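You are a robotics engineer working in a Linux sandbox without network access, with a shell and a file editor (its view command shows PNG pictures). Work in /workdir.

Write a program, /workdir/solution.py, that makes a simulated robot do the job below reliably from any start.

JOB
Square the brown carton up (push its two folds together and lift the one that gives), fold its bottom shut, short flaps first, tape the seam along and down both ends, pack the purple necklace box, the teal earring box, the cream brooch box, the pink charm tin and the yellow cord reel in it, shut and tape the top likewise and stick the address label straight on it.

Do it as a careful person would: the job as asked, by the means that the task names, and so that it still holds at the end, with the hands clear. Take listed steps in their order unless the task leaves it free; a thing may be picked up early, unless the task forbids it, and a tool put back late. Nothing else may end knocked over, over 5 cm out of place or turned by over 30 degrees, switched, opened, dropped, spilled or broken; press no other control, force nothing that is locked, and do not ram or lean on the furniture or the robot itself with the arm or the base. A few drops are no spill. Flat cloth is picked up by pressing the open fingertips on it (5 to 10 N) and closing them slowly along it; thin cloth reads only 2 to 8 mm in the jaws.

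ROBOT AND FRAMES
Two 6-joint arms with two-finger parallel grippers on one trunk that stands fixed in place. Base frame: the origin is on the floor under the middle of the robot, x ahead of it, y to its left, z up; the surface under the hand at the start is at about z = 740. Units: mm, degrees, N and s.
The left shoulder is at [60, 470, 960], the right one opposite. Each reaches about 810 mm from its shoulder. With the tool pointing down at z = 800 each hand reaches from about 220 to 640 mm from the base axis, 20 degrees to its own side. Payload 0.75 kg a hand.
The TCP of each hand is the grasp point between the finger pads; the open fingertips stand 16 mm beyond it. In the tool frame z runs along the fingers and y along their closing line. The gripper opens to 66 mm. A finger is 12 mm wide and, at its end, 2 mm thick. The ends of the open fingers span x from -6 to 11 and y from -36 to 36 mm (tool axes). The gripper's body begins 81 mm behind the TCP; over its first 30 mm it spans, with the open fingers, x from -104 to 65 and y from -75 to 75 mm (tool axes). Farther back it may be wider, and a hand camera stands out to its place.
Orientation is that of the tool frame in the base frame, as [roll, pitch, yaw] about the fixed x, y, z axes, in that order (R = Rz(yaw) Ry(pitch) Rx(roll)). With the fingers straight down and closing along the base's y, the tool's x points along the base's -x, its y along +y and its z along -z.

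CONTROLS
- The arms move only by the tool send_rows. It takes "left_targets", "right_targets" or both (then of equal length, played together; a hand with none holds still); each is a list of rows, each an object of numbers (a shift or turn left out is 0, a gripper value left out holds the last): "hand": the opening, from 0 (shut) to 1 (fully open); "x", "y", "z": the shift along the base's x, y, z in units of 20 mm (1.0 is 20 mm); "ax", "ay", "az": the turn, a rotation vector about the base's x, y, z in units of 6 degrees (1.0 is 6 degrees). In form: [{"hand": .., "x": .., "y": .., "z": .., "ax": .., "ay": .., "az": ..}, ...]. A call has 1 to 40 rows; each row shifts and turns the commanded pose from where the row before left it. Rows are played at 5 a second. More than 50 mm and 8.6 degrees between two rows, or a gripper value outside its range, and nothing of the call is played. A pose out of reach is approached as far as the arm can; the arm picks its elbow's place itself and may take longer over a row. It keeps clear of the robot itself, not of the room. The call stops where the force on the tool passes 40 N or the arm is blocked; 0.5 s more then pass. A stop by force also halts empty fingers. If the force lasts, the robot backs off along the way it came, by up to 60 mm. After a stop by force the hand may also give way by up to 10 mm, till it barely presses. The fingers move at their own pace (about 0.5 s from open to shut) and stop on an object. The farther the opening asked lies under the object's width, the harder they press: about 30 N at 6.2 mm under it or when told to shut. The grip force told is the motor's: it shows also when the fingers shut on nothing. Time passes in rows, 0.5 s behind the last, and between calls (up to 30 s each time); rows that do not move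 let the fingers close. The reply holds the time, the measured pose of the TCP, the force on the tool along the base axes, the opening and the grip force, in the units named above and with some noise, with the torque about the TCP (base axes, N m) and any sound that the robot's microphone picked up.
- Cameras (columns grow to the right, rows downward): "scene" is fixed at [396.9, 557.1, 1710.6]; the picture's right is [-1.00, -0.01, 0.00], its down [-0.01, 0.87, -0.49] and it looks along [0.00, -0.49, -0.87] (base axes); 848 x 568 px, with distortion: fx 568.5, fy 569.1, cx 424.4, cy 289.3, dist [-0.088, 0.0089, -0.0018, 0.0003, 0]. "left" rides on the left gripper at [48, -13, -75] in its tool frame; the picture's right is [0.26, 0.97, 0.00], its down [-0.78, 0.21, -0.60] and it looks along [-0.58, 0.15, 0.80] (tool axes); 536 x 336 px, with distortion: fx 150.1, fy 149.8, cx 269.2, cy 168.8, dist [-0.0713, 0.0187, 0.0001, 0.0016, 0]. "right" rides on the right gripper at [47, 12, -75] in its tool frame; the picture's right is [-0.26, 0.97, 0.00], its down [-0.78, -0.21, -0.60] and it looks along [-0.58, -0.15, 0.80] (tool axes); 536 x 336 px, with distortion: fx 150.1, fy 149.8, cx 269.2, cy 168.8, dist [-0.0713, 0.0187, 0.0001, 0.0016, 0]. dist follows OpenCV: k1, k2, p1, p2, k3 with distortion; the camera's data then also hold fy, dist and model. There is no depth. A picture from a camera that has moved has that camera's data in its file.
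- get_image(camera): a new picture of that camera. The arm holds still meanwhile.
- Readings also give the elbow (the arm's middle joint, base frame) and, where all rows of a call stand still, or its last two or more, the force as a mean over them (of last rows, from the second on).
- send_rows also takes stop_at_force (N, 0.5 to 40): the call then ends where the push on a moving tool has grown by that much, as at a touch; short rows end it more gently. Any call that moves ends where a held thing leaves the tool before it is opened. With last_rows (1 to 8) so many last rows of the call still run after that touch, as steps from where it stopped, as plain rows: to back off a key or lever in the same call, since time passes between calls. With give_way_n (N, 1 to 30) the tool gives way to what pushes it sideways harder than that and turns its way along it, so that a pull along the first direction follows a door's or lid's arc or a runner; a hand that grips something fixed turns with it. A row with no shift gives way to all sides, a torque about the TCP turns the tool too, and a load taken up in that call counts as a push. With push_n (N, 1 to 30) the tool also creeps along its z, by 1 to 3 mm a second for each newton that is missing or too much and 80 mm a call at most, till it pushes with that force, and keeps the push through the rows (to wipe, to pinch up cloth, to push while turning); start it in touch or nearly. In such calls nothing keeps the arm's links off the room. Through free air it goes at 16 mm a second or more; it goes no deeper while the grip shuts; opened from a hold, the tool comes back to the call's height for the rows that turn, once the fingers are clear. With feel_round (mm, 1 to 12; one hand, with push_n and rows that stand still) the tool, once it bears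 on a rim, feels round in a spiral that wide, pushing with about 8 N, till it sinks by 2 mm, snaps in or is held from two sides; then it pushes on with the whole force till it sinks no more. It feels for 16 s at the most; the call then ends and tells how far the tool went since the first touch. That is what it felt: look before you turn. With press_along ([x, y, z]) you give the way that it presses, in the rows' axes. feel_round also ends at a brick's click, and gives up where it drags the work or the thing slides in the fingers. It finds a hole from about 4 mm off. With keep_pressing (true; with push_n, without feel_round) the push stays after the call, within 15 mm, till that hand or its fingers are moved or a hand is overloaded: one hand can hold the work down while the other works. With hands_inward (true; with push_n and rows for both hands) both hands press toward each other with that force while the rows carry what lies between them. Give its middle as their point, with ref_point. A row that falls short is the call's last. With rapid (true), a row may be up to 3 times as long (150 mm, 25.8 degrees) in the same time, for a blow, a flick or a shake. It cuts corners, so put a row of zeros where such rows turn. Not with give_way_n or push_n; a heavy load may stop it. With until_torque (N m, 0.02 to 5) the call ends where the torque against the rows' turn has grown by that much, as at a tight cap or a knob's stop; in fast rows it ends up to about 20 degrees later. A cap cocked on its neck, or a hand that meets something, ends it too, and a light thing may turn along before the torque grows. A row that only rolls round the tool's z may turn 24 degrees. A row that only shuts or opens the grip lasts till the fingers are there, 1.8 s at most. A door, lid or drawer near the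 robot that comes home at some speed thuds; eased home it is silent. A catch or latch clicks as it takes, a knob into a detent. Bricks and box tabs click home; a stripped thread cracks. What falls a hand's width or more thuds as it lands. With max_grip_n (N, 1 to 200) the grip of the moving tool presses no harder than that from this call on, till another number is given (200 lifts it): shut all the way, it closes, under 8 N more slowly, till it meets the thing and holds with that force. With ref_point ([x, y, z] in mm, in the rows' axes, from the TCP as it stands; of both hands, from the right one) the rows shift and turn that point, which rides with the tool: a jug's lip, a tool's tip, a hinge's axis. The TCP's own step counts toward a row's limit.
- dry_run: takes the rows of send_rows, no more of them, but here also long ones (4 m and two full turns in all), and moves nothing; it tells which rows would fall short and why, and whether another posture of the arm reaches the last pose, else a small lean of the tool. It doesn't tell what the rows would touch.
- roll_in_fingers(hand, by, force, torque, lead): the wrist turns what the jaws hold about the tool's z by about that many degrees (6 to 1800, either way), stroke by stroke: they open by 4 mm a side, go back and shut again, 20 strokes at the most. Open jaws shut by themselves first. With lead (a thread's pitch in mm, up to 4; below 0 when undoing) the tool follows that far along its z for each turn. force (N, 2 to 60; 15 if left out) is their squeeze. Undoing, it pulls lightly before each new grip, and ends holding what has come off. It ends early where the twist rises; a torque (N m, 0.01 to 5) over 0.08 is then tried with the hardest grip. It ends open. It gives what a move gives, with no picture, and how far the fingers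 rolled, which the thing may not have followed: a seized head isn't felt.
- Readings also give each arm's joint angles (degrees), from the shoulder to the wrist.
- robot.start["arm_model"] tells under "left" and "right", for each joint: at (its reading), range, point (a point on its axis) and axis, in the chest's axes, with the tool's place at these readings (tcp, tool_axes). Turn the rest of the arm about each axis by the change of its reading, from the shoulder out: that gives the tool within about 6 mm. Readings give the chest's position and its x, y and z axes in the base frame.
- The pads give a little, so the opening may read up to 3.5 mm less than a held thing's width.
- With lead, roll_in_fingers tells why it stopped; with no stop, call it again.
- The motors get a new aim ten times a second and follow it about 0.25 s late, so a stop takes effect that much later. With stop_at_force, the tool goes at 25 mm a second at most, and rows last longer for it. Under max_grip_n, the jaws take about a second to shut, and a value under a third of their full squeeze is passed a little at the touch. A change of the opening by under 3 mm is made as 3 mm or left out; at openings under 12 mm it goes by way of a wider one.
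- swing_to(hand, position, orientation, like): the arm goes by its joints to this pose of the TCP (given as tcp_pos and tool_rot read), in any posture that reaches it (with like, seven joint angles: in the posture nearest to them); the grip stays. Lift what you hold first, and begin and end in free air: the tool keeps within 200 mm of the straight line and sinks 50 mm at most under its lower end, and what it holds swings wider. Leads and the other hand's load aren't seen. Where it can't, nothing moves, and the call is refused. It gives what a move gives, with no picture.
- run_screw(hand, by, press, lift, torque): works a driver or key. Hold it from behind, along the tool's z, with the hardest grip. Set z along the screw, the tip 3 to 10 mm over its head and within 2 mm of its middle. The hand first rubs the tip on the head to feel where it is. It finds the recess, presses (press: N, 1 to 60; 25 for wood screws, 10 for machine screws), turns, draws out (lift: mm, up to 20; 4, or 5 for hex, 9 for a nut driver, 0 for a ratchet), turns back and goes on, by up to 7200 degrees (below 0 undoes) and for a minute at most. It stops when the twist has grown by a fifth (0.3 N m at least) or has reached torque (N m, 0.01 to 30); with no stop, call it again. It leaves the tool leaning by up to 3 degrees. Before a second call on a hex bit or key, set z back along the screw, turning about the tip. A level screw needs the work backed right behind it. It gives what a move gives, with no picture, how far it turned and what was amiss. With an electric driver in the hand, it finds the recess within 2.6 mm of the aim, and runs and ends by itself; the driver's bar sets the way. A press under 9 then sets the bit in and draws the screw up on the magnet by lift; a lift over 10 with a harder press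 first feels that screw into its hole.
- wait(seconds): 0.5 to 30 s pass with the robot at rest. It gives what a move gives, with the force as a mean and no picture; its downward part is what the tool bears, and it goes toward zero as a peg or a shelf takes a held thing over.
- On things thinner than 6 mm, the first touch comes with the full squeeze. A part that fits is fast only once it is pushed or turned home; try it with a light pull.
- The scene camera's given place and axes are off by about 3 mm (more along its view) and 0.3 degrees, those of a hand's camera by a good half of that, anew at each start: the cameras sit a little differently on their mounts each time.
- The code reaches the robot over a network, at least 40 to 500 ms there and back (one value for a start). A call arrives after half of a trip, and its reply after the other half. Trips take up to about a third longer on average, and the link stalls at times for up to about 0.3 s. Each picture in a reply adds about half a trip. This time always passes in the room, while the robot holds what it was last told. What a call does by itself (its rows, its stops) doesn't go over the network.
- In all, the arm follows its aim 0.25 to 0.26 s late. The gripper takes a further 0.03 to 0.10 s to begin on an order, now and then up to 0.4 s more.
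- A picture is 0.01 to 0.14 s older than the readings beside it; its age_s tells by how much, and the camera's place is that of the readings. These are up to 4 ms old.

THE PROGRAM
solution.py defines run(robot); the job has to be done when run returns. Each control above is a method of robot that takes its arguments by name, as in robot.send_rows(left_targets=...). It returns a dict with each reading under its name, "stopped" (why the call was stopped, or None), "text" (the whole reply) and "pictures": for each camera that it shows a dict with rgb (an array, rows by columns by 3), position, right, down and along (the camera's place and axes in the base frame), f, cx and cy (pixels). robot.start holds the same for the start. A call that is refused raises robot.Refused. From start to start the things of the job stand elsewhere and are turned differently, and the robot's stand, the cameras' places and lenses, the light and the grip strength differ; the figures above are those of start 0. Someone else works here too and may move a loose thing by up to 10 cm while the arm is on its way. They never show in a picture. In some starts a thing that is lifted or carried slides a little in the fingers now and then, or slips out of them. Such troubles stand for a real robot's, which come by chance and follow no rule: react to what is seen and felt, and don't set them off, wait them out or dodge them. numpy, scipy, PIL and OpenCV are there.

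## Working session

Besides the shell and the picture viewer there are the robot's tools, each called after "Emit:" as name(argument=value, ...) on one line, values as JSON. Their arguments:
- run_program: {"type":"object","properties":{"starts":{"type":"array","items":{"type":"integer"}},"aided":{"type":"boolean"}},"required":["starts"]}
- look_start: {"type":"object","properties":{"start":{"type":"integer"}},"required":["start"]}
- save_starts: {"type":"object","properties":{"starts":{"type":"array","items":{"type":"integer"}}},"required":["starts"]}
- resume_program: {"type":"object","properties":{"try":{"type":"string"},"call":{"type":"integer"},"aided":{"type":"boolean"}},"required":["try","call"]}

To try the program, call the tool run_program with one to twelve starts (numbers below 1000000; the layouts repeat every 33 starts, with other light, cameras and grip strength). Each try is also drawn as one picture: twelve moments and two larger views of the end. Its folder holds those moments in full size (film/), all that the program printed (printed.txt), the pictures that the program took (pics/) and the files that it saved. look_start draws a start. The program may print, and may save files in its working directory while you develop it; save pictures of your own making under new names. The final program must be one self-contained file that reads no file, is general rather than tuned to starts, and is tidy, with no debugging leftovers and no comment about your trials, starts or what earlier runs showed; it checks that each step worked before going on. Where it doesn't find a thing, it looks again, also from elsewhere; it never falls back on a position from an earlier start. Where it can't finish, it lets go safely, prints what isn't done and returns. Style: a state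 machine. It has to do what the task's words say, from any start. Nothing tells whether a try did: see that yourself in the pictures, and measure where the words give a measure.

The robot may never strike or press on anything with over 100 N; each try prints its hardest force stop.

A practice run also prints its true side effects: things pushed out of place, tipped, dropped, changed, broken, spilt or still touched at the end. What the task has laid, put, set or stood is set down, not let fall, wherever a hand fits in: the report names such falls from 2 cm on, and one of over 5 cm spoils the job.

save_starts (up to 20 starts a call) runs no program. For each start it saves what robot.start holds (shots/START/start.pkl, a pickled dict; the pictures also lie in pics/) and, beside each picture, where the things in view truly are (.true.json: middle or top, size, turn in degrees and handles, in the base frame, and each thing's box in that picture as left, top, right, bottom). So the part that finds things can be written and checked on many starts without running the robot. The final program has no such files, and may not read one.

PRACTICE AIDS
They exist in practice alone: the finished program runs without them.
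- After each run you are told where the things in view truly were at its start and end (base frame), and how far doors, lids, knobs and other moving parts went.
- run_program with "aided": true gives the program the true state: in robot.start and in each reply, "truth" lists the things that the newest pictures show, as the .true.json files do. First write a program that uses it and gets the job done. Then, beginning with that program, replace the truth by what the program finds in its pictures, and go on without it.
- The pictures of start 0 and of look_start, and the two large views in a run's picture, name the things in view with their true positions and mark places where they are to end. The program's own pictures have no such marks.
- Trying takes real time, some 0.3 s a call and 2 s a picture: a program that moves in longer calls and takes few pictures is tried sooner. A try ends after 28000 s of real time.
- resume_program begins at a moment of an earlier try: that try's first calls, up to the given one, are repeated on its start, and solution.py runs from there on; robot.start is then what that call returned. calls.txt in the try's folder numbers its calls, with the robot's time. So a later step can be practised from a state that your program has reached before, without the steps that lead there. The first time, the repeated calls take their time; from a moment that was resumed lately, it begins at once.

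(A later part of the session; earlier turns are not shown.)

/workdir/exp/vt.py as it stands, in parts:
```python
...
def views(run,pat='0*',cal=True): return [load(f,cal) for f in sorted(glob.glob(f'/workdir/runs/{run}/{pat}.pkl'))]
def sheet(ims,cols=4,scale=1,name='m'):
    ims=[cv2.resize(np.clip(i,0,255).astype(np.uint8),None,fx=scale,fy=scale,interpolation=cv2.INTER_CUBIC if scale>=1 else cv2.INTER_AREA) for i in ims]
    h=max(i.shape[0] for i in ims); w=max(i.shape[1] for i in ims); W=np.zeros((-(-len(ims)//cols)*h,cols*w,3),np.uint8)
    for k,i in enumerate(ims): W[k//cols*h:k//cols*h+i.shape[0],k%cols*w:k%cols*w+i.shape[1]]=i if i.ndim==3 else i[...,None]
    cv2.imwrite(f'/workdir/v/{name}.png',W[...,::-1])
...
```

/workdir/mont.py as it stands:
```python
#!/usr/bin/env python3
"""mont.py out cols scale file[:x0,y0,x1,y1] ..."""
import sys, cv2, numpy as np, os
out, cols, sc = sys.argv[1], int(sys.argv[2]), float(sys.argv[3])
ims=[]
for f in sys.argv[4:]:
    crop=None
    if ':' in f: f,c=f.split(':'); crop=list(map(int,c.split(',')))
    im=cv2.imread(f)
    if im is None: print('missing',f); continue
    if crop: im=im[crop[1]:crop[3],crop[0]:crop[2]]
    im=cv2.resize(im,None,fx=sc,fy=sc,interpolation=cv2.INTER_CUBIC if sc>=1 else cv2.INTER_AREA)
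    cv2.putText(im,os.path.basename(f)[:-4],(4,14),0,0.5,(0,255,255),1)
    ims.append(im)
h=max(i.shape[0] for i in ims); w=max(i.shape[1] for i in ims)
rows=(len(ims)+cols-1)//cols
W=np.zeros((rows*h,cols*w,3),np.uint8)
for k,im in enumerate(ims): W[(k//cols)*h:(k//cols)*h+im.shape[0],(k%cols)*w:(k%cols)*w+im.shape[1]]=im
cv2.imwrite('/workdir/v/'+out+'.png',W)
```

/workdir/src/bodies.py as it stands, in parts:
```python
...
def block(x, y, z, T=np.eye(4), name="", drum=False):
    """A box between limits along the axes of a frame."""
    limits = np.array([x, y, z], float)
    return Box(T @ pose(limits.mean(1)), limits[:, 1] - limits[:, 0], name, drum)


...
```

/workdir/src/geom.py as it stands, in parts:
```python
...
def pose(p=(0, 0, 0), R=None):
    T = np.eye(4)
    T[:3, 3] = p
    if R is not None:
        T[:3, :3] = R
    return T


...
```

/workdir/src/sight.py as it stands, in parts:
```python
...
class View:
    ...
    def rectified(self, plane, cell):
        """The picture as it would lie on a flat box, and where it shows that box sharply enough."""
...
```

Emit:
run_program(starts=[0,13,7], aided=true)

```text
start 0: the program ran to its end; ended at 308 s after 136 calls; force stops 3, the hardest at 40 N; side effects: order carton back bottom is still touched; picture: runs/090_start0/film.png
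truly, at the start (base frame, mm): brown carton middle [484.0, 89.0, 742.0], turned -87.0 degrees; purple necklace box middle [355.0, 327.0, 765.0], turned 92.0 degrees; teal earring box middle [459.0, 288.0, 767.0], turned 92.0 degrees; cream brooch box middle [451.0, 381.0, 766.0], turned 92.0 degrees; pink charm tin middle [558.0, 296.0, 768.0], turned 95.0 degrees; yellow cord reel middle [551.0, 390.0, 769.0], turned 95.0 degrees; address label middle [405.0, -452.0, 815.0], turned -93.0 degrees; brown carton back bottom flap middle [402.0, -65.0, 751.0], turned to 0.0 degrees (shut 90.0, open 0.0); brown carton back wall middle [491.0, -61.0, 751.0], turned to 178.0 degrees (shut 90.0, open 0.0); brown carton front bottom flap middle [396.0, 85.0, 742.0], turned to 0.0 degrees (shut 90.0, open 0.0); brown carton left bottom flap middle [398.0, 120.0, 748.0], turned to 0.0 degrees (shut 90.0, open 0.0); brown carton back top flap middle [580.0, -57.0, 751.0], turned to 0.0 degrees (shut 90.0, open 0.0); brown carton left wall middle [483.0, 124.0, 748.0], turned to 2.0 degrees (shut 90.0, open 0.0); red tape gun middle [450.0, -293.0, 769.0], turned -3.0 degrees; grey project board middle [460.0, 336.0, 745.0], turned 95.0 degrees; brown carton front top flap middle [573.0, 92.0, 742.0], turned to 0.0 degrees (shut 90.0, open 0.0)
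truly, at the end (base frame, mm): brown carton middle [423.0, 57.0, 746.0], turned -98.0 degrees; purple necklace box middle [355.0, 327.0, 765.0], turned 92.0 degrees; brown carton inside top [378.0, 61.0, 822.0], turned -98.0 degrees; teal earring box middle [459.0, 288.0, 767.0], turned 92.0 degrees; cream brooch box middle [451.0, 381.0, 766.0], turned 92.0 degrees; pink charm tin middle [558.0, 296.0, 768.0], turned 95.0 degrees; yellow cord reel middle [551.0, 390.0, 769.0], turned 95.0 degrees; address label middle [405.0, -452.0, 815.0], turned -93.0 degrees; brown carton back bottom flap middle [314.0, -79.0, 749.0], turned to 0.5 degrees (shut 90.0, open 0.0); brown carton back wall middle [402.0, -91.0, 750.0], turned to 178.0 degrees (shut 90.0, open 0.0); brown carton front bottom flap middle [335.0, 70.0, 746.0], turned to 0.0 degrees (shut 90.0, open 0.0); brown carton left bottom flap middle [343.0, 104.0, 753.0], turned to 0.2 degrees (shut 90.0, open 0.0); brown carton left wall middle [427.0, 92.0, 753.0], turned to 2.0 degrees (shut 90.0, open 0.0); brown carton back top flap middle [490.0, -103.0, 749.0], turned to 0.0 degrees (shut 90.0, open 0.0); brown carton front top flap middle [511.0, 45.0, 746.0], turned to 0.0 degrees (shut 90.0, open 0.0); brown carton left top flap middle [511.0, 80.0, 753.0], turned to 0.0 degrees (shut 90.0, open 0.0)
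truly, parts that move: brown carton back bottom flap turns from 90 (shut) to 0 (open) degrees: 0 at the start, 0 to 0.5 on the way, 0.5 at the end; brown carton back wall turns from 90 (shut) to 0 (open) degrees: 178 at the start, 178 to 178 on the way, 178 at the end; brown carton front bottom flap turns from 90 (shut) to 0 (open) degrees: 0 at the start, 0 to 0 on the way, 0 at the end; brown carton left bottom flap turns from 90 (shut) to 0 (open) degrees: 0 at the start, 0 to 0.4 on the way, 0.2 at the end; brown carton back top flap turns from 90 (shut) to 0 (open) degrees: 0 at the start, 0 to 0 on the way, 0 at the end; brown carton left wall turns from 90 (shut) to 0 (open) degrees: 2 at the start, 2 to 2 on the way, 2 at the end; brown carton front top flap turns from 90 (shut) to 0 (open) degrees: 0 at the start, 0 to 0 on the way, 0 at the end; brown carton left top flap turns from 90 (shut) to 0 (open) degrees: 0 at the start, 0 to 0 on the way, 0 at the end
calibrated 2987 0.7290137466511197 [-0.9  0.   0.2  1.9 -0.8  2.7] [-1.  -0.   0.1  3.2 -1.6  1.7] [-0.9  3.2 -1.1 -0.1  0.   0. ] [ 2.6 -1.9 -0.3 -0.1 -0.  -0. ] [-1.7  2.  -1.2  0.1  0.  -0.5]
grip [23.3, 23.2]
[44] t=112 make_room
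    [44] ((7, 0), (7, 0)) 12.0
    [54]  c=450,-13,746 x=0.29,0.96,0.00 z=0.96,-0.29,0.00 th=2.0 B=0,0,0,-0 T=0,0,0,-0 off 11/3
[55] t=135 square
    [72] pinched {l:743.0 r:743.2} {l:472.6,132.3,751.4 r:387.7,-168.9,771.6}
    [73] 15 {l:466.2,135.2,768.4 r:377.0,-179.5,770.3}
    [74] 25 {l:468.1,139.1,782.8 r:377.6,-180.9,783.9}
    [75] 35 {l:473.1,141.5,798.2 r:379.0,-179.3,796.6}
    [76] 45 {l:475.7,142.1,812.4 r:381.9,-175.2,812.3}
    [77] 60 {l:476.6,135.2,834.1 r:387.3,-167.9,833.1}
    [78] 80 {l:472.2,120.2,856.9 r:391.7,-153.1,856.2}
    [79] 100 {l:465.1,98.1,877.7 r:397.0,-130.9,876.2}
    [89]  c=447,-15,746 x=0.22,0.97,0.00 z=0.97,-0.22,-0.00 th=2.0 B=0,0,0,0 T=0,0,0,0 off 93/13
[90] t=206 stand_up
    [90] 350.0,-15.0,866.0 (36, 0) -13.7
    [112]  c=452,-19,746 x=0.24,0.97,-0.00 z=0.97,-0.24,-0.00 th=2.0 B=-0,0,0,0 T=0,0,0,0 off 157/91
[113] t=252 fold_short
    [113] [0, 0] -39.4
    [115] STOP stopped in row 7 (right hand): the force on the tool passed its limit at 40 N (the reading
    [117] STOP stopped in row 11 (left hand): the force on the tool passed its limit at 40 N (the reading
    [117] strayed -0.7 {l:-0.0,-0.3,0.7 r:-0.1,-0.5,0.7}
    [118]  c=464,-25,747 x=0.23,0.97,-0.00 z=0.97,-0.23,-0.00 th=2.0 B=-0,0,0,0 T=0,0,0,0 off 14/1
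    [119] STOP stopped in row 8 (left hand): the force on the tool passed its limit at 40 N (the readings
    [120]  c=468,-30,747 x=0.24,0.97,-0.00 z=0.97,-0.24,-0.00 th=2.0 B=-0,0,0,0 T=0,0,0,0 off 19/0
    [129]  c=409,-12,746 x=0.20,0.98,-0.00 z=0.98,-0.20,0.00 th=2.0 B=0,0,0,90 T=0,0,0,0 off 44/2
[130] t=288 turn
Traceback (most recent call last):
  File "/workdir/src/dev.py", line 141, in drive
    job.state = getattr(job, job.state)(); mark(job)
                ~~~~~~~~~~~~~~~~~~~~~~~^^
  File "/workdir/src/job.py", line 305, in turn
    hands.move(right=poses[2:-1], step=10, turn=4)
    ~~~~~~~~~~^^^^^^^^^^^^^^^^^^^^^^^^^^^^^^^^^^^^
  File "/workdir/src/arms.py", line 179, in move
    raise Trouble(f"the {s} hand cannot reach {np.round(T[:3, 3])}")
arms.Trouble: the right hand cannot reach [ 320. -128.  752.]

end

start 13: the program ran to its end; ended at 355 s after 155 calls; force stops 4, the hardest at 40 N; side effects: none; picture: runs/090_start13/film.png
truly, at the start (base frame, mm): brown carton middle [424.0, 11.0, 742.0], turned -93.0 degrees; purple necklace box middle [709.0, 307.0, 765.0], turned -75.0 degrees; brown carton inside top [380.0, 13.0, 818.0], turned -93.0 degrees; teal earring box middle [599.0, 322.0, 767.0], turned -75.0 degrees; cream brooch box middle [628.0, 233.0, 766.0], turned -75.0 degrees; pink charm tin middle [504.0, 292.0, 768.0], turned -72.0 degrees; yellow cord reel middle [533.0, 202.0, 769.0], turned -72.0 degrees; address label middle [393.0, -562.0, 815.0], turned -56.0 degrees; brown carton back bottom flap middle [328.0, -135.0, 751.0], turned to 0.0 degrees (shut 90.0, open 0.0); brown carton front bottom flap middle [336.0, 15.0, 742.0], turned to 0.0 degrees (shut 90.0, open 0.0); brown carton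 back wall middle [417.0, -139.0, 751.0], turned to 178.0 degrees (shut 90.0, open 0.0); brown carton left bottom flap middle [341.0, 50.0, 748.0], turned to 0.0 degrees (shut 90.0, open 0.0); brown carton left wall middle [426.0, 46.0, 748.0], turned to 2.0 degrees (shut 90.0, open 0.0); brown carton back top flap middle [505.0, -144.0, 751.0], turned to 0.0 degrees (shut 90.0, open 0.0); brown carton front top flap middle [513.0, 6.0, 742.0], turned to 0.0 degrees (shut 90.0, open 0.0); brown carton left top flap middle [511.0, 41.0, 748.0], turned to 0.0 degrees (shut 90.0, open 0.0)
truly, at the end (base frame, mm): brown carton middle [319.0, -158.0, 866.0], turned -24.0 degrees; purple necklace box middle [709.0, 307.0, 765.0], turned -75.0 degrees; brown carton inside top [350.0, -88.0, 911.0], turned -24.0 degrees; teal earring box middle [599.0, 322.0, 767.0], turned -75.0 degrees; cream brooch box middle [628.0, 233.0, 766.0], turned -75.0 degrees; pink charm tin middle [504.0, 292.0, 768.0], turned -72.0 degrees; yellow cord reel middle [533.0, 202.0, 769.0], turned -72.0 degrees; address label middle [393.0, -562.0, 815.0], turned -56.0 degrees; brown carton front bottom flap middle [318.0, -159.0, 955.0], turned to -1.2 degrees (shut 90.0, open 0.0); brown carton right bottom flap middle [462.0, -140.0, 951.0], turned to 0.1 degrees (shut 90.0, open 0.0); brown carton left bottom flap middle [272.0, -55.0, 948.0], turned to 23.2 degrees (shut 90.0, open 0.0); brown carton back bottom flap middle [403.0, -30.0, 955.0], turned to 0.4 degrees (shut 90.0, open 0.0); brown carton right wall middle [463.0, -140.0, 866.0], turned to 80.9 degrees (shut 90.0, open 0.0); brown carton left wall middle [259.0, -47.0, 866.0], turned to 80.9 degrees (shut 90.0, open 0.0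); brown carton back wall middle [403.0, -29.0, 866.0], turned to 99.1 degrees (shut 90.0, open 0.0); brown carton front top flap middle [319.0, -158.0, 778.0], turned to 0.1 degrees (shut 90.0, open 0.0)
truly, parts that move: brown carton back bottom flap turns from 90 (shut) to 0 (open) degrees: 0 at the start, -9.6 to 6.6 on the way, 0.4 at the end; brown carton front bottom flap turns from 90 (shut) to 0 (open) degrees: 0 at the start, -12 to 1.4 on the way, -1.2 at the end; brown carton back wall turns from 90 (shut) to 0 (open) degrees: 178 at the start, 45 to 178 on the way, 99.1 at the end; brown carton left bottom flap turns from 90 (shut) to 0 (open) degrees: 0 at the start, 0 to 23.8 on the way, 23.2 at the end; brown carton left wall turns from 90 (shut) to 0 (open) degrees: 2 at the start, 2 to 135 on the way, 80.9 at the end; brown carton back top flap turns from 90 (shut) to 0 (open) degrees: 0 at the start, 0 to 0 on the way, 0 at the end; brown carton front top flap turns from 90 (shut) to 0 (open) degrees: 0 at the start, -8.5 to 0.8 on the way, 0.1 at the end; brown carton left top flap turns from 90 (shut) to 0 (open) degrees: 0 at the start, 0 to 0 on the way, 0 at the end
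350.9,-218.4,826.8}
    [78] 80 {l:399.9,86.5,853.5 r:353.4,-199.7,852.3}
    [79] 100 {l:397.0,65.3,876.2 r:357.2,-178.8,872.3}
    [89]  c=471,-48,819 x=-0.01,1.00,0.00 z=1.00,0.01,-0.00 th=87.7 B=0,0,0,0 T=0,0,0,0 off 7/1
[90] t=203 stand_up
    [90] 350.0,-15.0,866.0 (22, 0) 12.8
    [104]  c=345,-16,866 x=-0.02,1.00,-0.00 z=0.00,-0.00,-1.00 th=88.7 B=0,0,0,-1 T=0,0,0,0 off 5/1
[105] t=241 fold_short
    [105] [0, -25] 6.3
    [110] strayed 0.2 {l:-1.6,-2.7,2.0 r:-2.6,2.4,-0.4}
    [111]  c=340,35,866 x=-0.06,1.00,-0.00 z=0.00,-0.00,-1.00 th=90.0 B=0,22,0,1 T=0,0,0,0 off 52/2
    [112] STOP stopped in row 21 (right hand): the force on the tool passed its limit at 40 N (the readin
    [113]  c=341,43,866 x=-0.08,1.00,-0.00 z=-0.00,-0.00,-1.00 th=89.4 B=0,16,0,-1 T=0,0,0,0 off 59/3
    [123]  c=341,43,866 x=-0.08,1.00,0.00 z=0.00,0.00,-1.00 th=89.3 B=0,23,0,1 T=0,0,0,0 off 60/3
[124] t=296 turn
    [136]  c=369,-41,866 x=-0.84,0.54,0.00 z=-0.00,-0.00,-1.00 th=87.8 B=0,23,0,1 T=0,0,0,0 off 2/1
[137] t=319 fold_long
    [137] [-10, 0] 10.0
    [142] STOP stopped in row 11 (left hand): the force on the tool passed its limit at 40 N (the reading
    [142] strayed -0.2 {l:0.2,0.6,0.4 r:0.4,-0.5,0.5}
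    [143]  c=398,-16,866 x=-0.84,0.55,-0.00 z=-0.00,-0.00,-1.00 th=79.7 B=-2,24,6,1 T=-4,0,0,0 off 38/1
    [144] STOP stopped in row 14 (left hand): the force on the tool passed its limit at 40 N (the reading
    [145]  c=401,-12,866 x=-0.84,0.54,-0.00 z=-0.00,-0.00,-1.00 th=76.7 B=-3,24,4,1 T=-4,0,0,0 off 43/0
    [146] STOP stopped in row 8 (left hand): the force on the tool passed its limit at 40 N (the readings
    [154]  c=361,-94,866 x=-0.91,0.41,-0.00 z=0.00,-0.00,-1.00 th=80.9 B=-1,23,0,0 T=0,0,0,0 off 53/8
[155] t=355 line_up
    [155] ((23, 0), (7, 90)) -1000.0
t call last):
  File "/workdir/src/dev.py", line 141, in drive
    job.state = getattr(job, job.state)(); mark(job)
                ~~~~~~~~~~~~~~~~~~~~~~~^^
  File "/workdir/src/job.py", line 332, in line_up
    self.slide(goal @ inv(seam) @ carton.T, seam[:3, 3], seam[:3, 1] * 52, 60)
    ~~~~~~~~~~^^^^^^^^^^^^^^^^^^^^^^^^^^^^^^^^^^^^^^^^^^^^^^^^^^^^^^^^^^^^^^^^
  File "/workdir/src/job.py", line 129, in slide
    hands.travel(**ends(poses, 0), jaws={side: 20 for side in SIDE})
    ~~~~~~~~~~~~^^^^^^^^^^^^^^^^^^^^^^^^^^^^^^^^^^^^^^^^^^^^^^^^^^^^
  File "/workdir/src/room.py", line 165, in travel
    raise Trouble("a hand cannot reach its place")
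arms.Trouble: a hand cannot reach its place

end

start 7: the program ran to its end; ended at 372 s after 155 calls; force stops 4, the hardest at 40 N; side effects: none; picture: runs/090_start7/film.png
truly, at the start (base frame, mm): brown carton middle [456.0, 14.0, 742.0], turned -82.0 degrees; purple necklace box middle [607.0, 267.0, 765.0], turned -132.0 degrees; brown carton inside top [412.0, 8.0, 818.0], turned -82.0 degrees; teal earring box middle [559.0, 368.0, 767.0], turned -132.0 degrees; cream brooch box middle [500.0, 295.0, 766.0], turned -132.0 degrees; pink charm tin middle [481.0, 430.0, 768.0], turned -129.0 degrees; yellow cord reel middle [422.0, 357.0, 769.0], turned -129.0 degrees; address label middle [376.0, -467.0, 815.0], turned -104.0 degrees; brown carton back bottom flap middle [389.0, -146.0, 751.0], turned to 0.0 degrees (shut 90.0, open 0.0); brown carton front bottom flap middle [368.0, 2.0, 742.0], turned to 0.0 degrees (shut 90.0, open 0.0); brown carton back wall middle [477.0, -134.0, 751.0], turned to 178.0 degrees (shut 90.0, open 0.0); brown carton left bottom flap middle [368.0, 38.0, 748.0], turned to 0.0 degrees (shut 90.0, open 0.0); grey project board middle [525.0, 333.0, 745.0], turned -129.0 degrees; brown carton left wall middle [452.0, 49.0, 748.0], turned to 2.0 degrees (shut 90.0, open 0.0); red tape gun middle [425.0, -317.0, 769.0], turned -1.0 degrees; brown carton back top flap middle [565.0, -122.0, 751.0], turned to 0.0 degrees (shut 90.0, open 0.0)
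truly, at the end (base frame, mm): brown carton middle [452.0, 53.0, 866.0], turned -45.0 degrees; purple necklace box middle [607.0, 267.0, 765.0], turned -132.0 degrees; brown carton inside top [507.0, 107.0, 911.0], turned -45.0 degrees; teal earring box middle [559.0, 368.0, 767.0], turned -132.0 degrees; pink charm tin middle [481.0, 430.0, 768.0], turned -129.0 degrees; address label middle [376.0, -467.0, 815.0], turned -104.0 degrees; brown carton left bottom flap middle [456.0, 156.0, 914.0], turned to 89.5 degrees (shut 90.0, open 0.0); brown carton front bottom flap middle [453.0, 53.0, 955.0], turned to 0.7 degrees (shut 90.0, open 0.0); brown carton left wall middle [430.0, 184.0, 866.0], turned to 87.4 degrees (shut 90.0, open 0.0); brown carton back bottom flap middle [565.0, 157.0, 955.0], turned to 0.1 degrees (shut 90.0, open 0.0); brown carton right bottom flap middle [567.0, 49.0, 935.0], turned to 54.5 degrees (shut 90.0, open 0.0); brown carton back wall middle [565.0, 157.0, 866.0], turned to 92.6 degrees (shut 90.0, open 0.0); brown carton left top flap middle [430.0, 184.0, 782.0], turned to -0.0 degrees (shut 90.0, open 0.0); red tape gun middle [425.0, -317.0, 769.0], turned -1.0 degrees; brown carton front top flap middle [453.0, 53.0, 778.0], turned to 1.1 degrees (shut 90.0, open 0.0); brown carton right wall middle [588.0, 26.0, 866.0], turned to 87.4 degrees (shut 90.0, open 0.0)
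truly, parts that move: brown carton back bottom flap turns from 90 (shut) to 0 (open) degrees: 0 at the start, -5.9 to 4.6 on the way, 0.1 at the end; brown carton front bottom flap turns from 90 (shut) to 0 (open) degrees: 0 at the start, -11.4 to 5.5 on the way, 0.7 at the end; brown carton back wall turns from 90 (shut) to 0 (open) degrees: 178 at the start, 45 to 178 on the way, 92.6 at the end; brown carton left bottom flap turns from 90 (shut) to 0 (open) degrees: 0 at the start, 0 to 157.3 on the way, 89.5 at the end; brown carton left wall turns from 90 (shut) to 0 (open) degrees: 2 at the start, 2 to 135 on the way, 87.4 at the end; brown carton back top flap turns from 90 (shut) to 0 (open) degrees: 0 at the start, 0 to 6.4 on the way, 0.7 at the end; brown carton left top flap turns from 90 (shut) to 0 (open) degrees: 0 at the start, 0 to 0 on the way, -0 at the end; brown carton front top flap turns from 90 (shut) to 0 (open) degrees: 0 at the start, -6.5 to 1.1 on the way, 1.1 at the end
7.3,826.6}
    [78] 80 {l:384.5,162.8,854.8 r:379.8,-128.5,853.5}
    [79] 100 {l:384.1,141.2,877.0 r:379.2,-105.8,874.2}
    [89]  c=451,-37,819 x=-0.00,1.00,0.00 z=1.00,0.00,0.00 th=87.6 B=0,0,0,-0 T=0,0,0,0 off 4/0
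[90] t=202 stand_up
    [90] 350.0,-15.0,866.0 (22, 0) 13.7
    [106]  c=353,-12,866 x=-0.00,1.00,-0.00 z=-0.00,-0.00,-1.00 th=90.1 B=0,0,0,0 T=0,0,0,0 off 4/0
[107] t=264 fold_short
    [107] [0, -25] 6.3
    [112] strayed -0.2 {l:2.9,0.8,0.7 r:2.8,-0.4,1.9}
    [113]  c=356,-24,866 x=-0.01,1.00,0.00 z=-0.00,0.00,-1.00 th=88.6 B=0,33,0,51 T=0,0,0,0 off 12/0
    [114] STOP stopped in row 22 (right hand): the force on the tool passed its limit at 40 N (the readin
    [115]  c=351,-22,866 x=-0.00,1.00,0.00 z=0.00,0.00,-1.00 th=87.4 B=0,157,1,101 T=0,0,0,0 off 10/0
    [125]  c=355,-13,866 x=0.01,1.00,-0.00 z=-0.00,-0.00,-1.00 th=87.5 B=0,90,1,55 T=0,0,0,0 off 1/1
[126] t=317 turn
    [137]  c=373,-42,866 x=-0.84,0.55,-0.00 z=-0.00,-0.00,-1.00 th=87.4 B=-1,90,1,55 T=1,0,0,0 off 5/0
[138] t=338 fold_long
    [138] [-18, 0] 10.6
    [142] STOP stopped in row 11 (left hand): the force on the tool passed its limit at 40 N (the reading
    [142] strayed 0.5 {l:-0.5,0.3,0.5 r:-0.6,-0.7,0.3}
    [143]  c=401,-21,866 x=-0.73,0.68,-0.00 z=0.00,0.00,-1.00 th=90.0 B=4,90,4,55 T=-6,0,1,0 off 35/10
    [144] STOP stopped in row 14 (left hand): the force on the tool passed its limit at 40 N (the reading
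    [145]  c=408,-17,866 x=-0.71,0.70,-0.00 z=0.00,-0.00,-1.00 th=89.7 B=4,90,4,55 T=-1,0,2,0 off 43/11
    [146] STOP stopped in row 9 (left hand): the force on the tool passed its limit at 40 N (the readings
    [154]  c=509,105,866 x=-0.71,0.71,0.00 z=-0.00,0.00,-1.00 th=87.4 B=1,90,0,54 T=1,-0,0,0 off 200/12
[155] t=372 line_up
    [155] ((23, 0), (23, 0)) -1000.0
t call last):
  File "/workdir/src/dev.py", line 141, in drive
    job.state = getattr(job, job.state)(); mark(job)
                ~~~~~~~~~~~~~~~~~~~~~~~^^
  File "/workdir/src/job.py", line 332, in line_up
    self.slide(goal @ inv(seam) @ carton.T, seam[:3, 3], seam[:3, 1] * 52, 60)
    ~~~~~~~~~~^^^^^^^^^^^^^^^^^^^^^^^^^^^^^^^^^^^^^^^^^^^^^^^^^^^^^^^^^^^^^^^^
  File "/workdir/src/job.py", line 129, in slide
    hands.travel(**ends(poses, 0), jaws={side: 20 for side in SIDE})
    ~~~~~~~~~~~~^^^^^^^^^^^^^^^^^^^^^^^^^^^^^^^^^^^^^^^^^^^^^^^^^^^^
  File "/workdir/src/room.py", line 165, in travel
    raise Trouble("a hand cannot reach its place")
arms.Trouble: a hand cannot reach its place

end
```

```bash
cd /workdir/runs; for s in 13 7; do echo == $s; head -24 090_start$s/printed.txt | cut -c1-220; done; ls 090_start13 | tr '\n' ' ' | cut -c1-1500; ls 090_start13/film
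```

```text
== 13
calibrated 4210 0.5834809361133726 [ 0.1  0.1  0.5  0.7 -1.6  0.4] [-1.6  0.3 -0.3  2.9  2.5 -1.8] [-0.7 -0.7 -0.9  0.1  0.  -0. ] [ 0.3 -1.3  2.7  0.2  0.1  0.1] [-5.8 -2.5  2.  -0.1  0.   0.3]
grip [16.8, 18.8]
[44] t=112 make_room
    [44] ((7, 0), (7, 0)) 15.2
    [54]  c=384,-60,746 x=0.15,0.99,0.00 z=0.99,-0.15,0.00 th=2.0 B=0,0,0,-0 T=0,0,0,-0 off 4/1
[55] t=134 square
    [72] pinched {l:742.0 r:743.7} {l:401.7,123.8,742.2 r:346.4,-240.2,762.2}
    [73] 15 {l:400.6,123.6,760.8 r:344.7,-239.5,761.6}
    [74] 25 {l:400.9,121.7,776.8 r:345.7,-236.8,775.8}
    [75] 35 {l:401.1,118.1,792.7 r:347.1,-233.0,791.5}
    [76] 45 {l:401.2,113.5,807.4 r:347.9,-228.0,806.0}
    [77] 60 {l:400.7,103.6,828.4 r:350.9,-218.4,826.8}
    [78] 80 {l:399.9,86.5,853.5 r:353.4,-199.7,852.3}
    [79] 100 {l:397.0,65.3,876.2 r:357.2,-178.8,872.3}
    [89]  c=471,-48,819 x=-0.01,1.00,0.00 z=1.00,0.01,-0.00 th=87.7 B=0,0,0,0 T=0,0,0,0 off 7/1
[90] t=203 stand_up
    [90] 350.0,-15.0,866.0 (22, 0) 12.8
    [104]  c=345,-16,866 x=-0.02,1.00,-0.00 z=0.00,-0.00,-1.00 th=88.7 B=0,0,0,-1 T=0,0,0,0 off 5/1
[105] t=241 fold_short
    [105] [0, -25] 6.3
    [110] strayed 0.2 {l:-1.6,-2.7,2.0 r:-2.6,2.4,-0.4}
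    [111]  c=340,35,866 x=-0.06,1.00,-0.00 z=0.00,-0.00,-1.00 th=90.0 B=0,22,0,1 T=0,0,0,0 off 52/2
    [112] STOP stopped in row 21 (right hand): the force on the tool passed its limit at 40 N (the readin
    [113]  c=341,43,866 x=-0.08,1.00,-0.00 z=-0.00,-0.00,-1.00 th=89.4 B=0,16,0,-1 T=0,0,0,0 off 59/3
== 7
calibrated 3238 0.7315936034191644 [-0.9  0.3 -0.2  1.5  3.4 -2. ] [ 0.5 -0.1  0.6 -1.4  0.9 -0.9] [ 0.3  2.5  4.9  0.2 -0.  -0. ] [ 0.2  0.2 -1.   0.1 -0.1 -0.1] [ 6.5  1.5 -9.2 -0.6  0.1 -0.2]
grip [17.0, 18.2]
[44] t=108 make_room
    [44] ((7, 0), (7, 0)) 12.8
    [54]  c=387,17,746 x=0.01,1.00,0.00 z=1.00,-0.01,0.00 th=2.0 B=0,0,0,-0 T=0,0,0,0 off 8/1
[55] t=134 square
    [72] pinched {l:743.3 r:743.3} {l:382.2,200.6,744.1 r:374.8,-167.7,760.3}
    [73] 15 {l:379.5,200.8,761.2 r:374.8,-167.2,761.1}
    [74] 25 {l:381.1,197.9,778.4 r:376.4,-166.4,776.3}
    [75] 35 {l:381.5,194.6,793.6 r:377.9,-162.8,790.3}
    [76] 45 {l:382.9,190.3,807.9 r:378.4,-156.7,805.8}
    [77] 60 {l:383.6,180.9,828.9 r:380.4,-147.3,826.6}
    [78] 80 {l:384.5,162.8,854.8 r:379.8,-128.5,853.5}
    [79] 100 {l:384.1,141.2,877.0 r:379.2,-105.8,874.2}
    [89]  c=451,-37,819 x=-0.00,1.00,0.00 z=1.00,0.00,0.00 th=87.6 B=0,0,0,-0 T=0,0,0,0 off 4/0
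[90] t=202 stand_up
    [90] 350.0,-15.0,866.0 (22, 0) 13.7
    [106]  c=353,-12,866 x=-0.00,1.00,-0.00 z=-0.00,-0.00,-1.00 th=90.1 B=0,0,0,0 T=0,0,0,0 off 4/0
[107] t=264 fold_short
    [107] [0, -25] 6.3
    [112] strayed -0.2 {l:2.9,0.8,0.7 r:2.8,-0.4,1.9}
    [113]  c=356,-24,866 x=-0.01,1.00,0.00 z=-0.00,0.00,-1.00 th=88.6 B=0,33,0,51 T=0,0,0,0 off 12/0
    [114] STOP stopped in row 22 (right hand): the force on the tool passed its limit at 40 N (the readin
    [115]  c=351,-22,866 x=-0.00,1.00,0.00 z=0.00,0.00,-1.00 th=87.4 B=0,157,1,101 T=0,0,0,0 off 10/0
0004l_survey.pkl 0004l_survey.png 0005r_survey.pkl 0005r_survey.png 0008l_survey.pkl 0008l_survey.png 0009r_survey.pkl 0009r_survey.png 0012l_survey.pkl 0012l_survey.png 0013r_survey.pkl 0013r_survey.png 0014s_survey.pkl 0014s_survey.png 0017l_survey.pkl 0017l_survey.png 0018r_survey.pkl 0018r_survey.png 0021l_survey.pkl 0021l_survey.png 0022r_survey.pkl 0022r_survey.png 0025l_survey.pkl 0025l_survey.png 0026r_survey.pkl 0026r_survey.png 0029l_survey.pkl 0029l_survey.png 0030r_survey.pkl 0030r_survey.png 0033l_survey.pkl 0033l_survey.png 0034r_survey.pkl 0034r_survey.png 0035s_survey.pkl 0035s_survey.png 0038l_survey.pkl 0038l_survey.png 0039r_survey.pkl 0039r_survey.png 0042l_survey.pkl 0042l_survey.png 0043r_survey.pkl 0043r_survey.png 0052s_make_room.pkl 0052s_make_room.png 0053l_make_room.pkl 0053l_make_room.png 0054r_make_room.pkl 0054r_make_room.png 0087s_square.pkl 0087s_square.png 0088l_square.pkl 0088l_square.png 0089r_square.pkl 0089r_square.png 0102s_stand_up.pkl 0102s_stand_up.png 0103l_stand_up.pkl 0103l_stand_up.png 0104r_stand_up.pkl 0104r_stand_up.png 0111s_fold_short.pkl 0111s_fold_short.png 0113s_fold_short.pkl 0113s_fold_short.png 0121s_fold_short.pkl 0121s_fold_short.png 0122l_fold_short.pkl 0122l_fold_short.png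 0123r_fold_short.pkl 0123r_fold_short.png 0134s_turn.pkl 0134s_turn.png 0135l_turn.pkl 0135l_turn.png 0136r_turn.pkl 0136r_turn.png 0143s_fold_long.pkl 0143s_fold_long.png 0145s_fold_long.pkl 0145s_fold_long.png 0152s_fold_long.pkl 0152s_fold_long.
00_0s.png
01_27s.png
02_45s.png
03_74s.png
04_119s.png
05_139s.png
06_178s.png
07_212s.png
08_257s.png
09_294s.png
10_334s.png
11_355s.png
```

View /workdir/runs/090_start13/film.png

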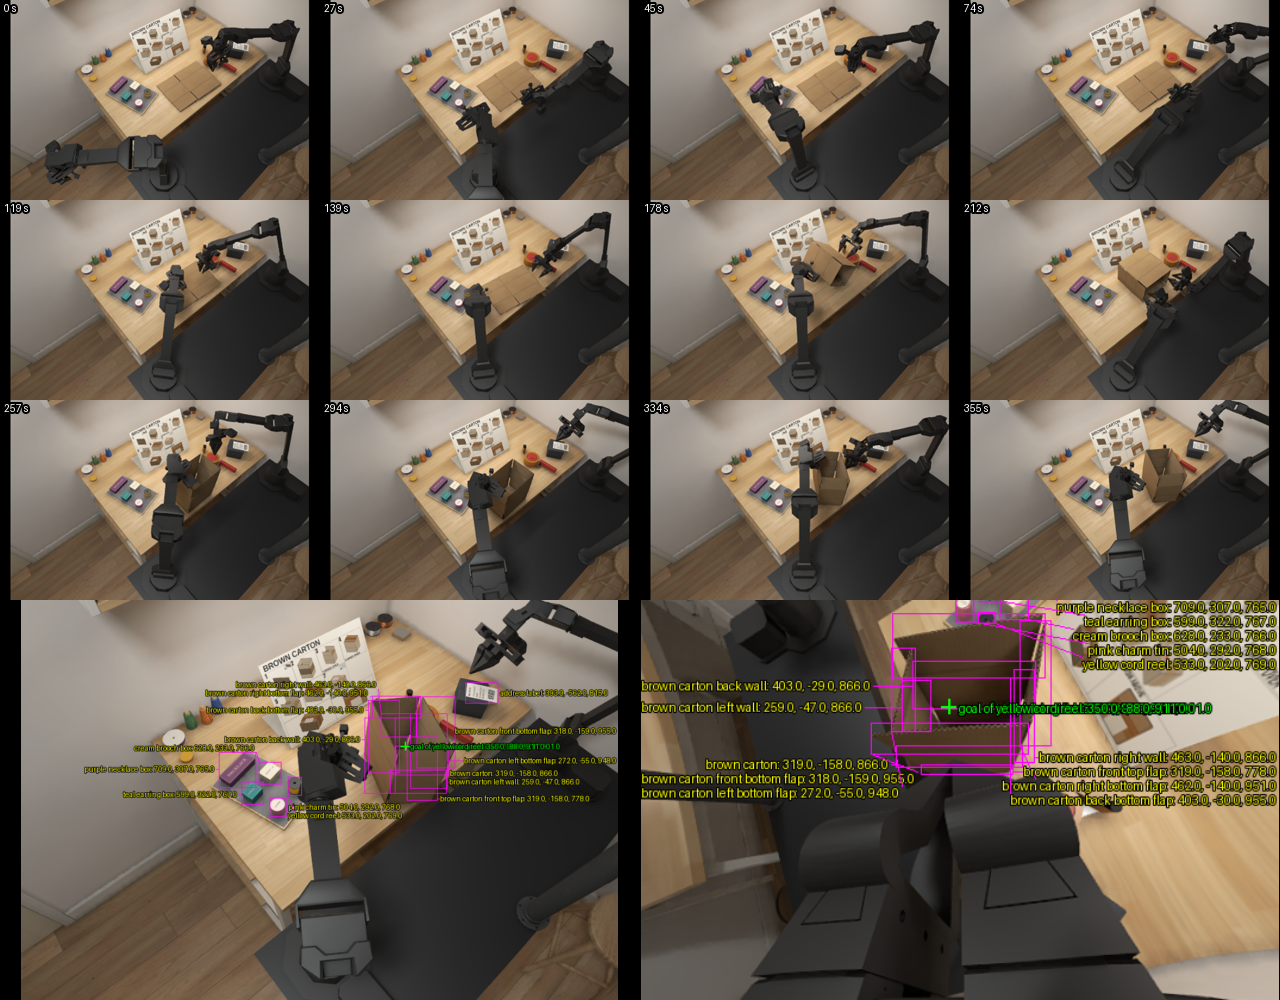

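```bash
cd /workdir; python3 mont.py m 2 2.2 runs/090_start13/0111s_fold_short.png:280,60,620,380 runs/090_start13/0113s_fold_short.png:280,60,620,380; sed -n 105,113p runs/090_start13/calls.txt | cut -c1-200
```

```text
105 241.3 s send_rows
106 249.3 s send_rows
107 256.9 s send_rows
108 258.9 s send_rows
109 260.3 s send_rows
110 263.4 s send_rows
111 263.7 s get_image
112 268.9 s send_rows
113 269.2 s get_image
```

View /workdir/v/m.png

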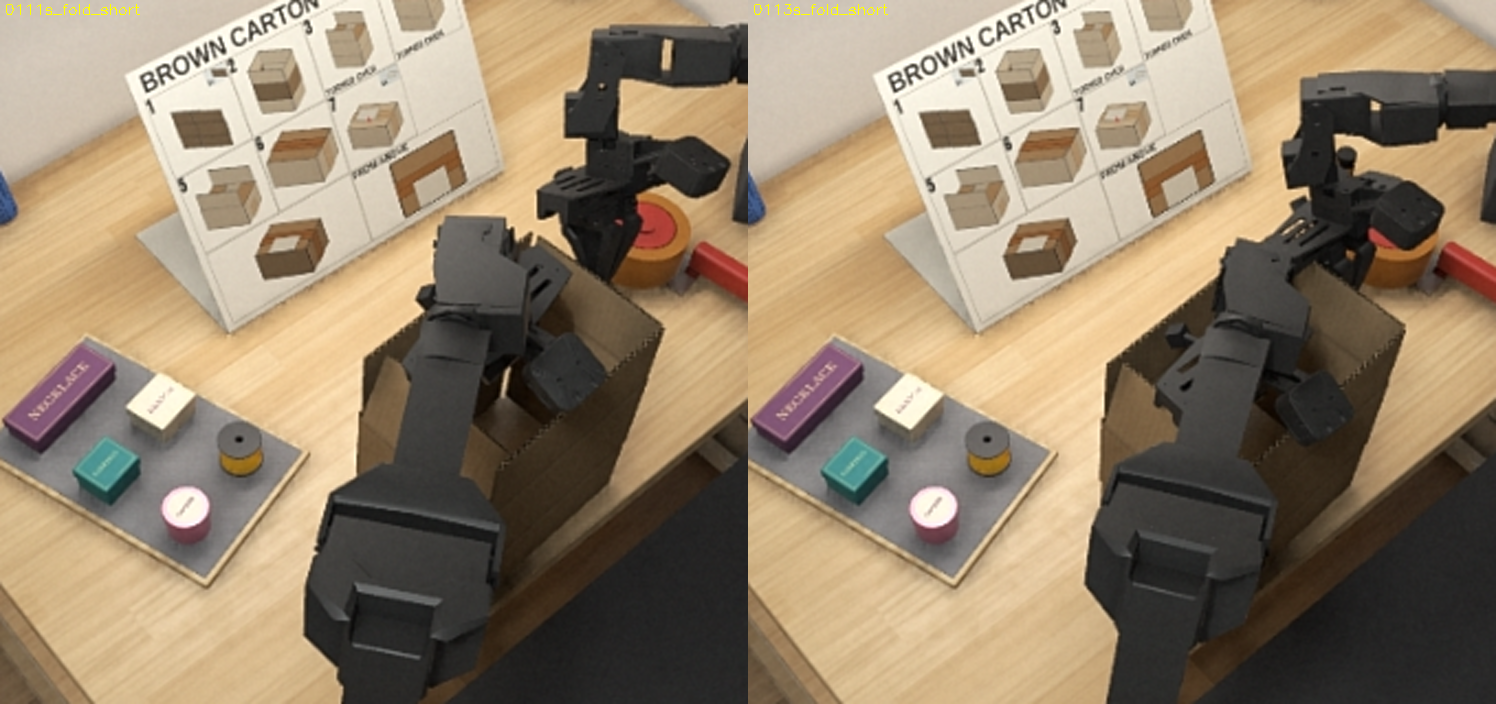

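```bash
cd /workdir; cat > exp/h1.py <<'E'
from vt import *
V=views('090_start7','00[0-4]*')
ims=[]
P=block((0, 330), (-320, 260), (0, 0), pose((690, 0, TABLE), rot(Y, -65)))
for v in V:
    im,ok=v.rectified(P,0.8); ims.append((ok.mean(),v.name,(np.exp(im)-12)*ok[...,None]))
ims.sort(key=lambda a:-a[0]); print([(round(a,2),b) for a,b,_ in ims[:6]])
sheet([np.rot90(i[2],1)[:,::-1] for i in ims[:2]],2)
E
cd exp; python3 h1.py
```

```text
[(1.0, '0014s_survey'), (1.0, '0035s_survey'), (0.83, '0030r_survey'), (0.71, '0008l_survey'), (0.71, '0004l_survey'), (0.61, '0026r_survey')]
```

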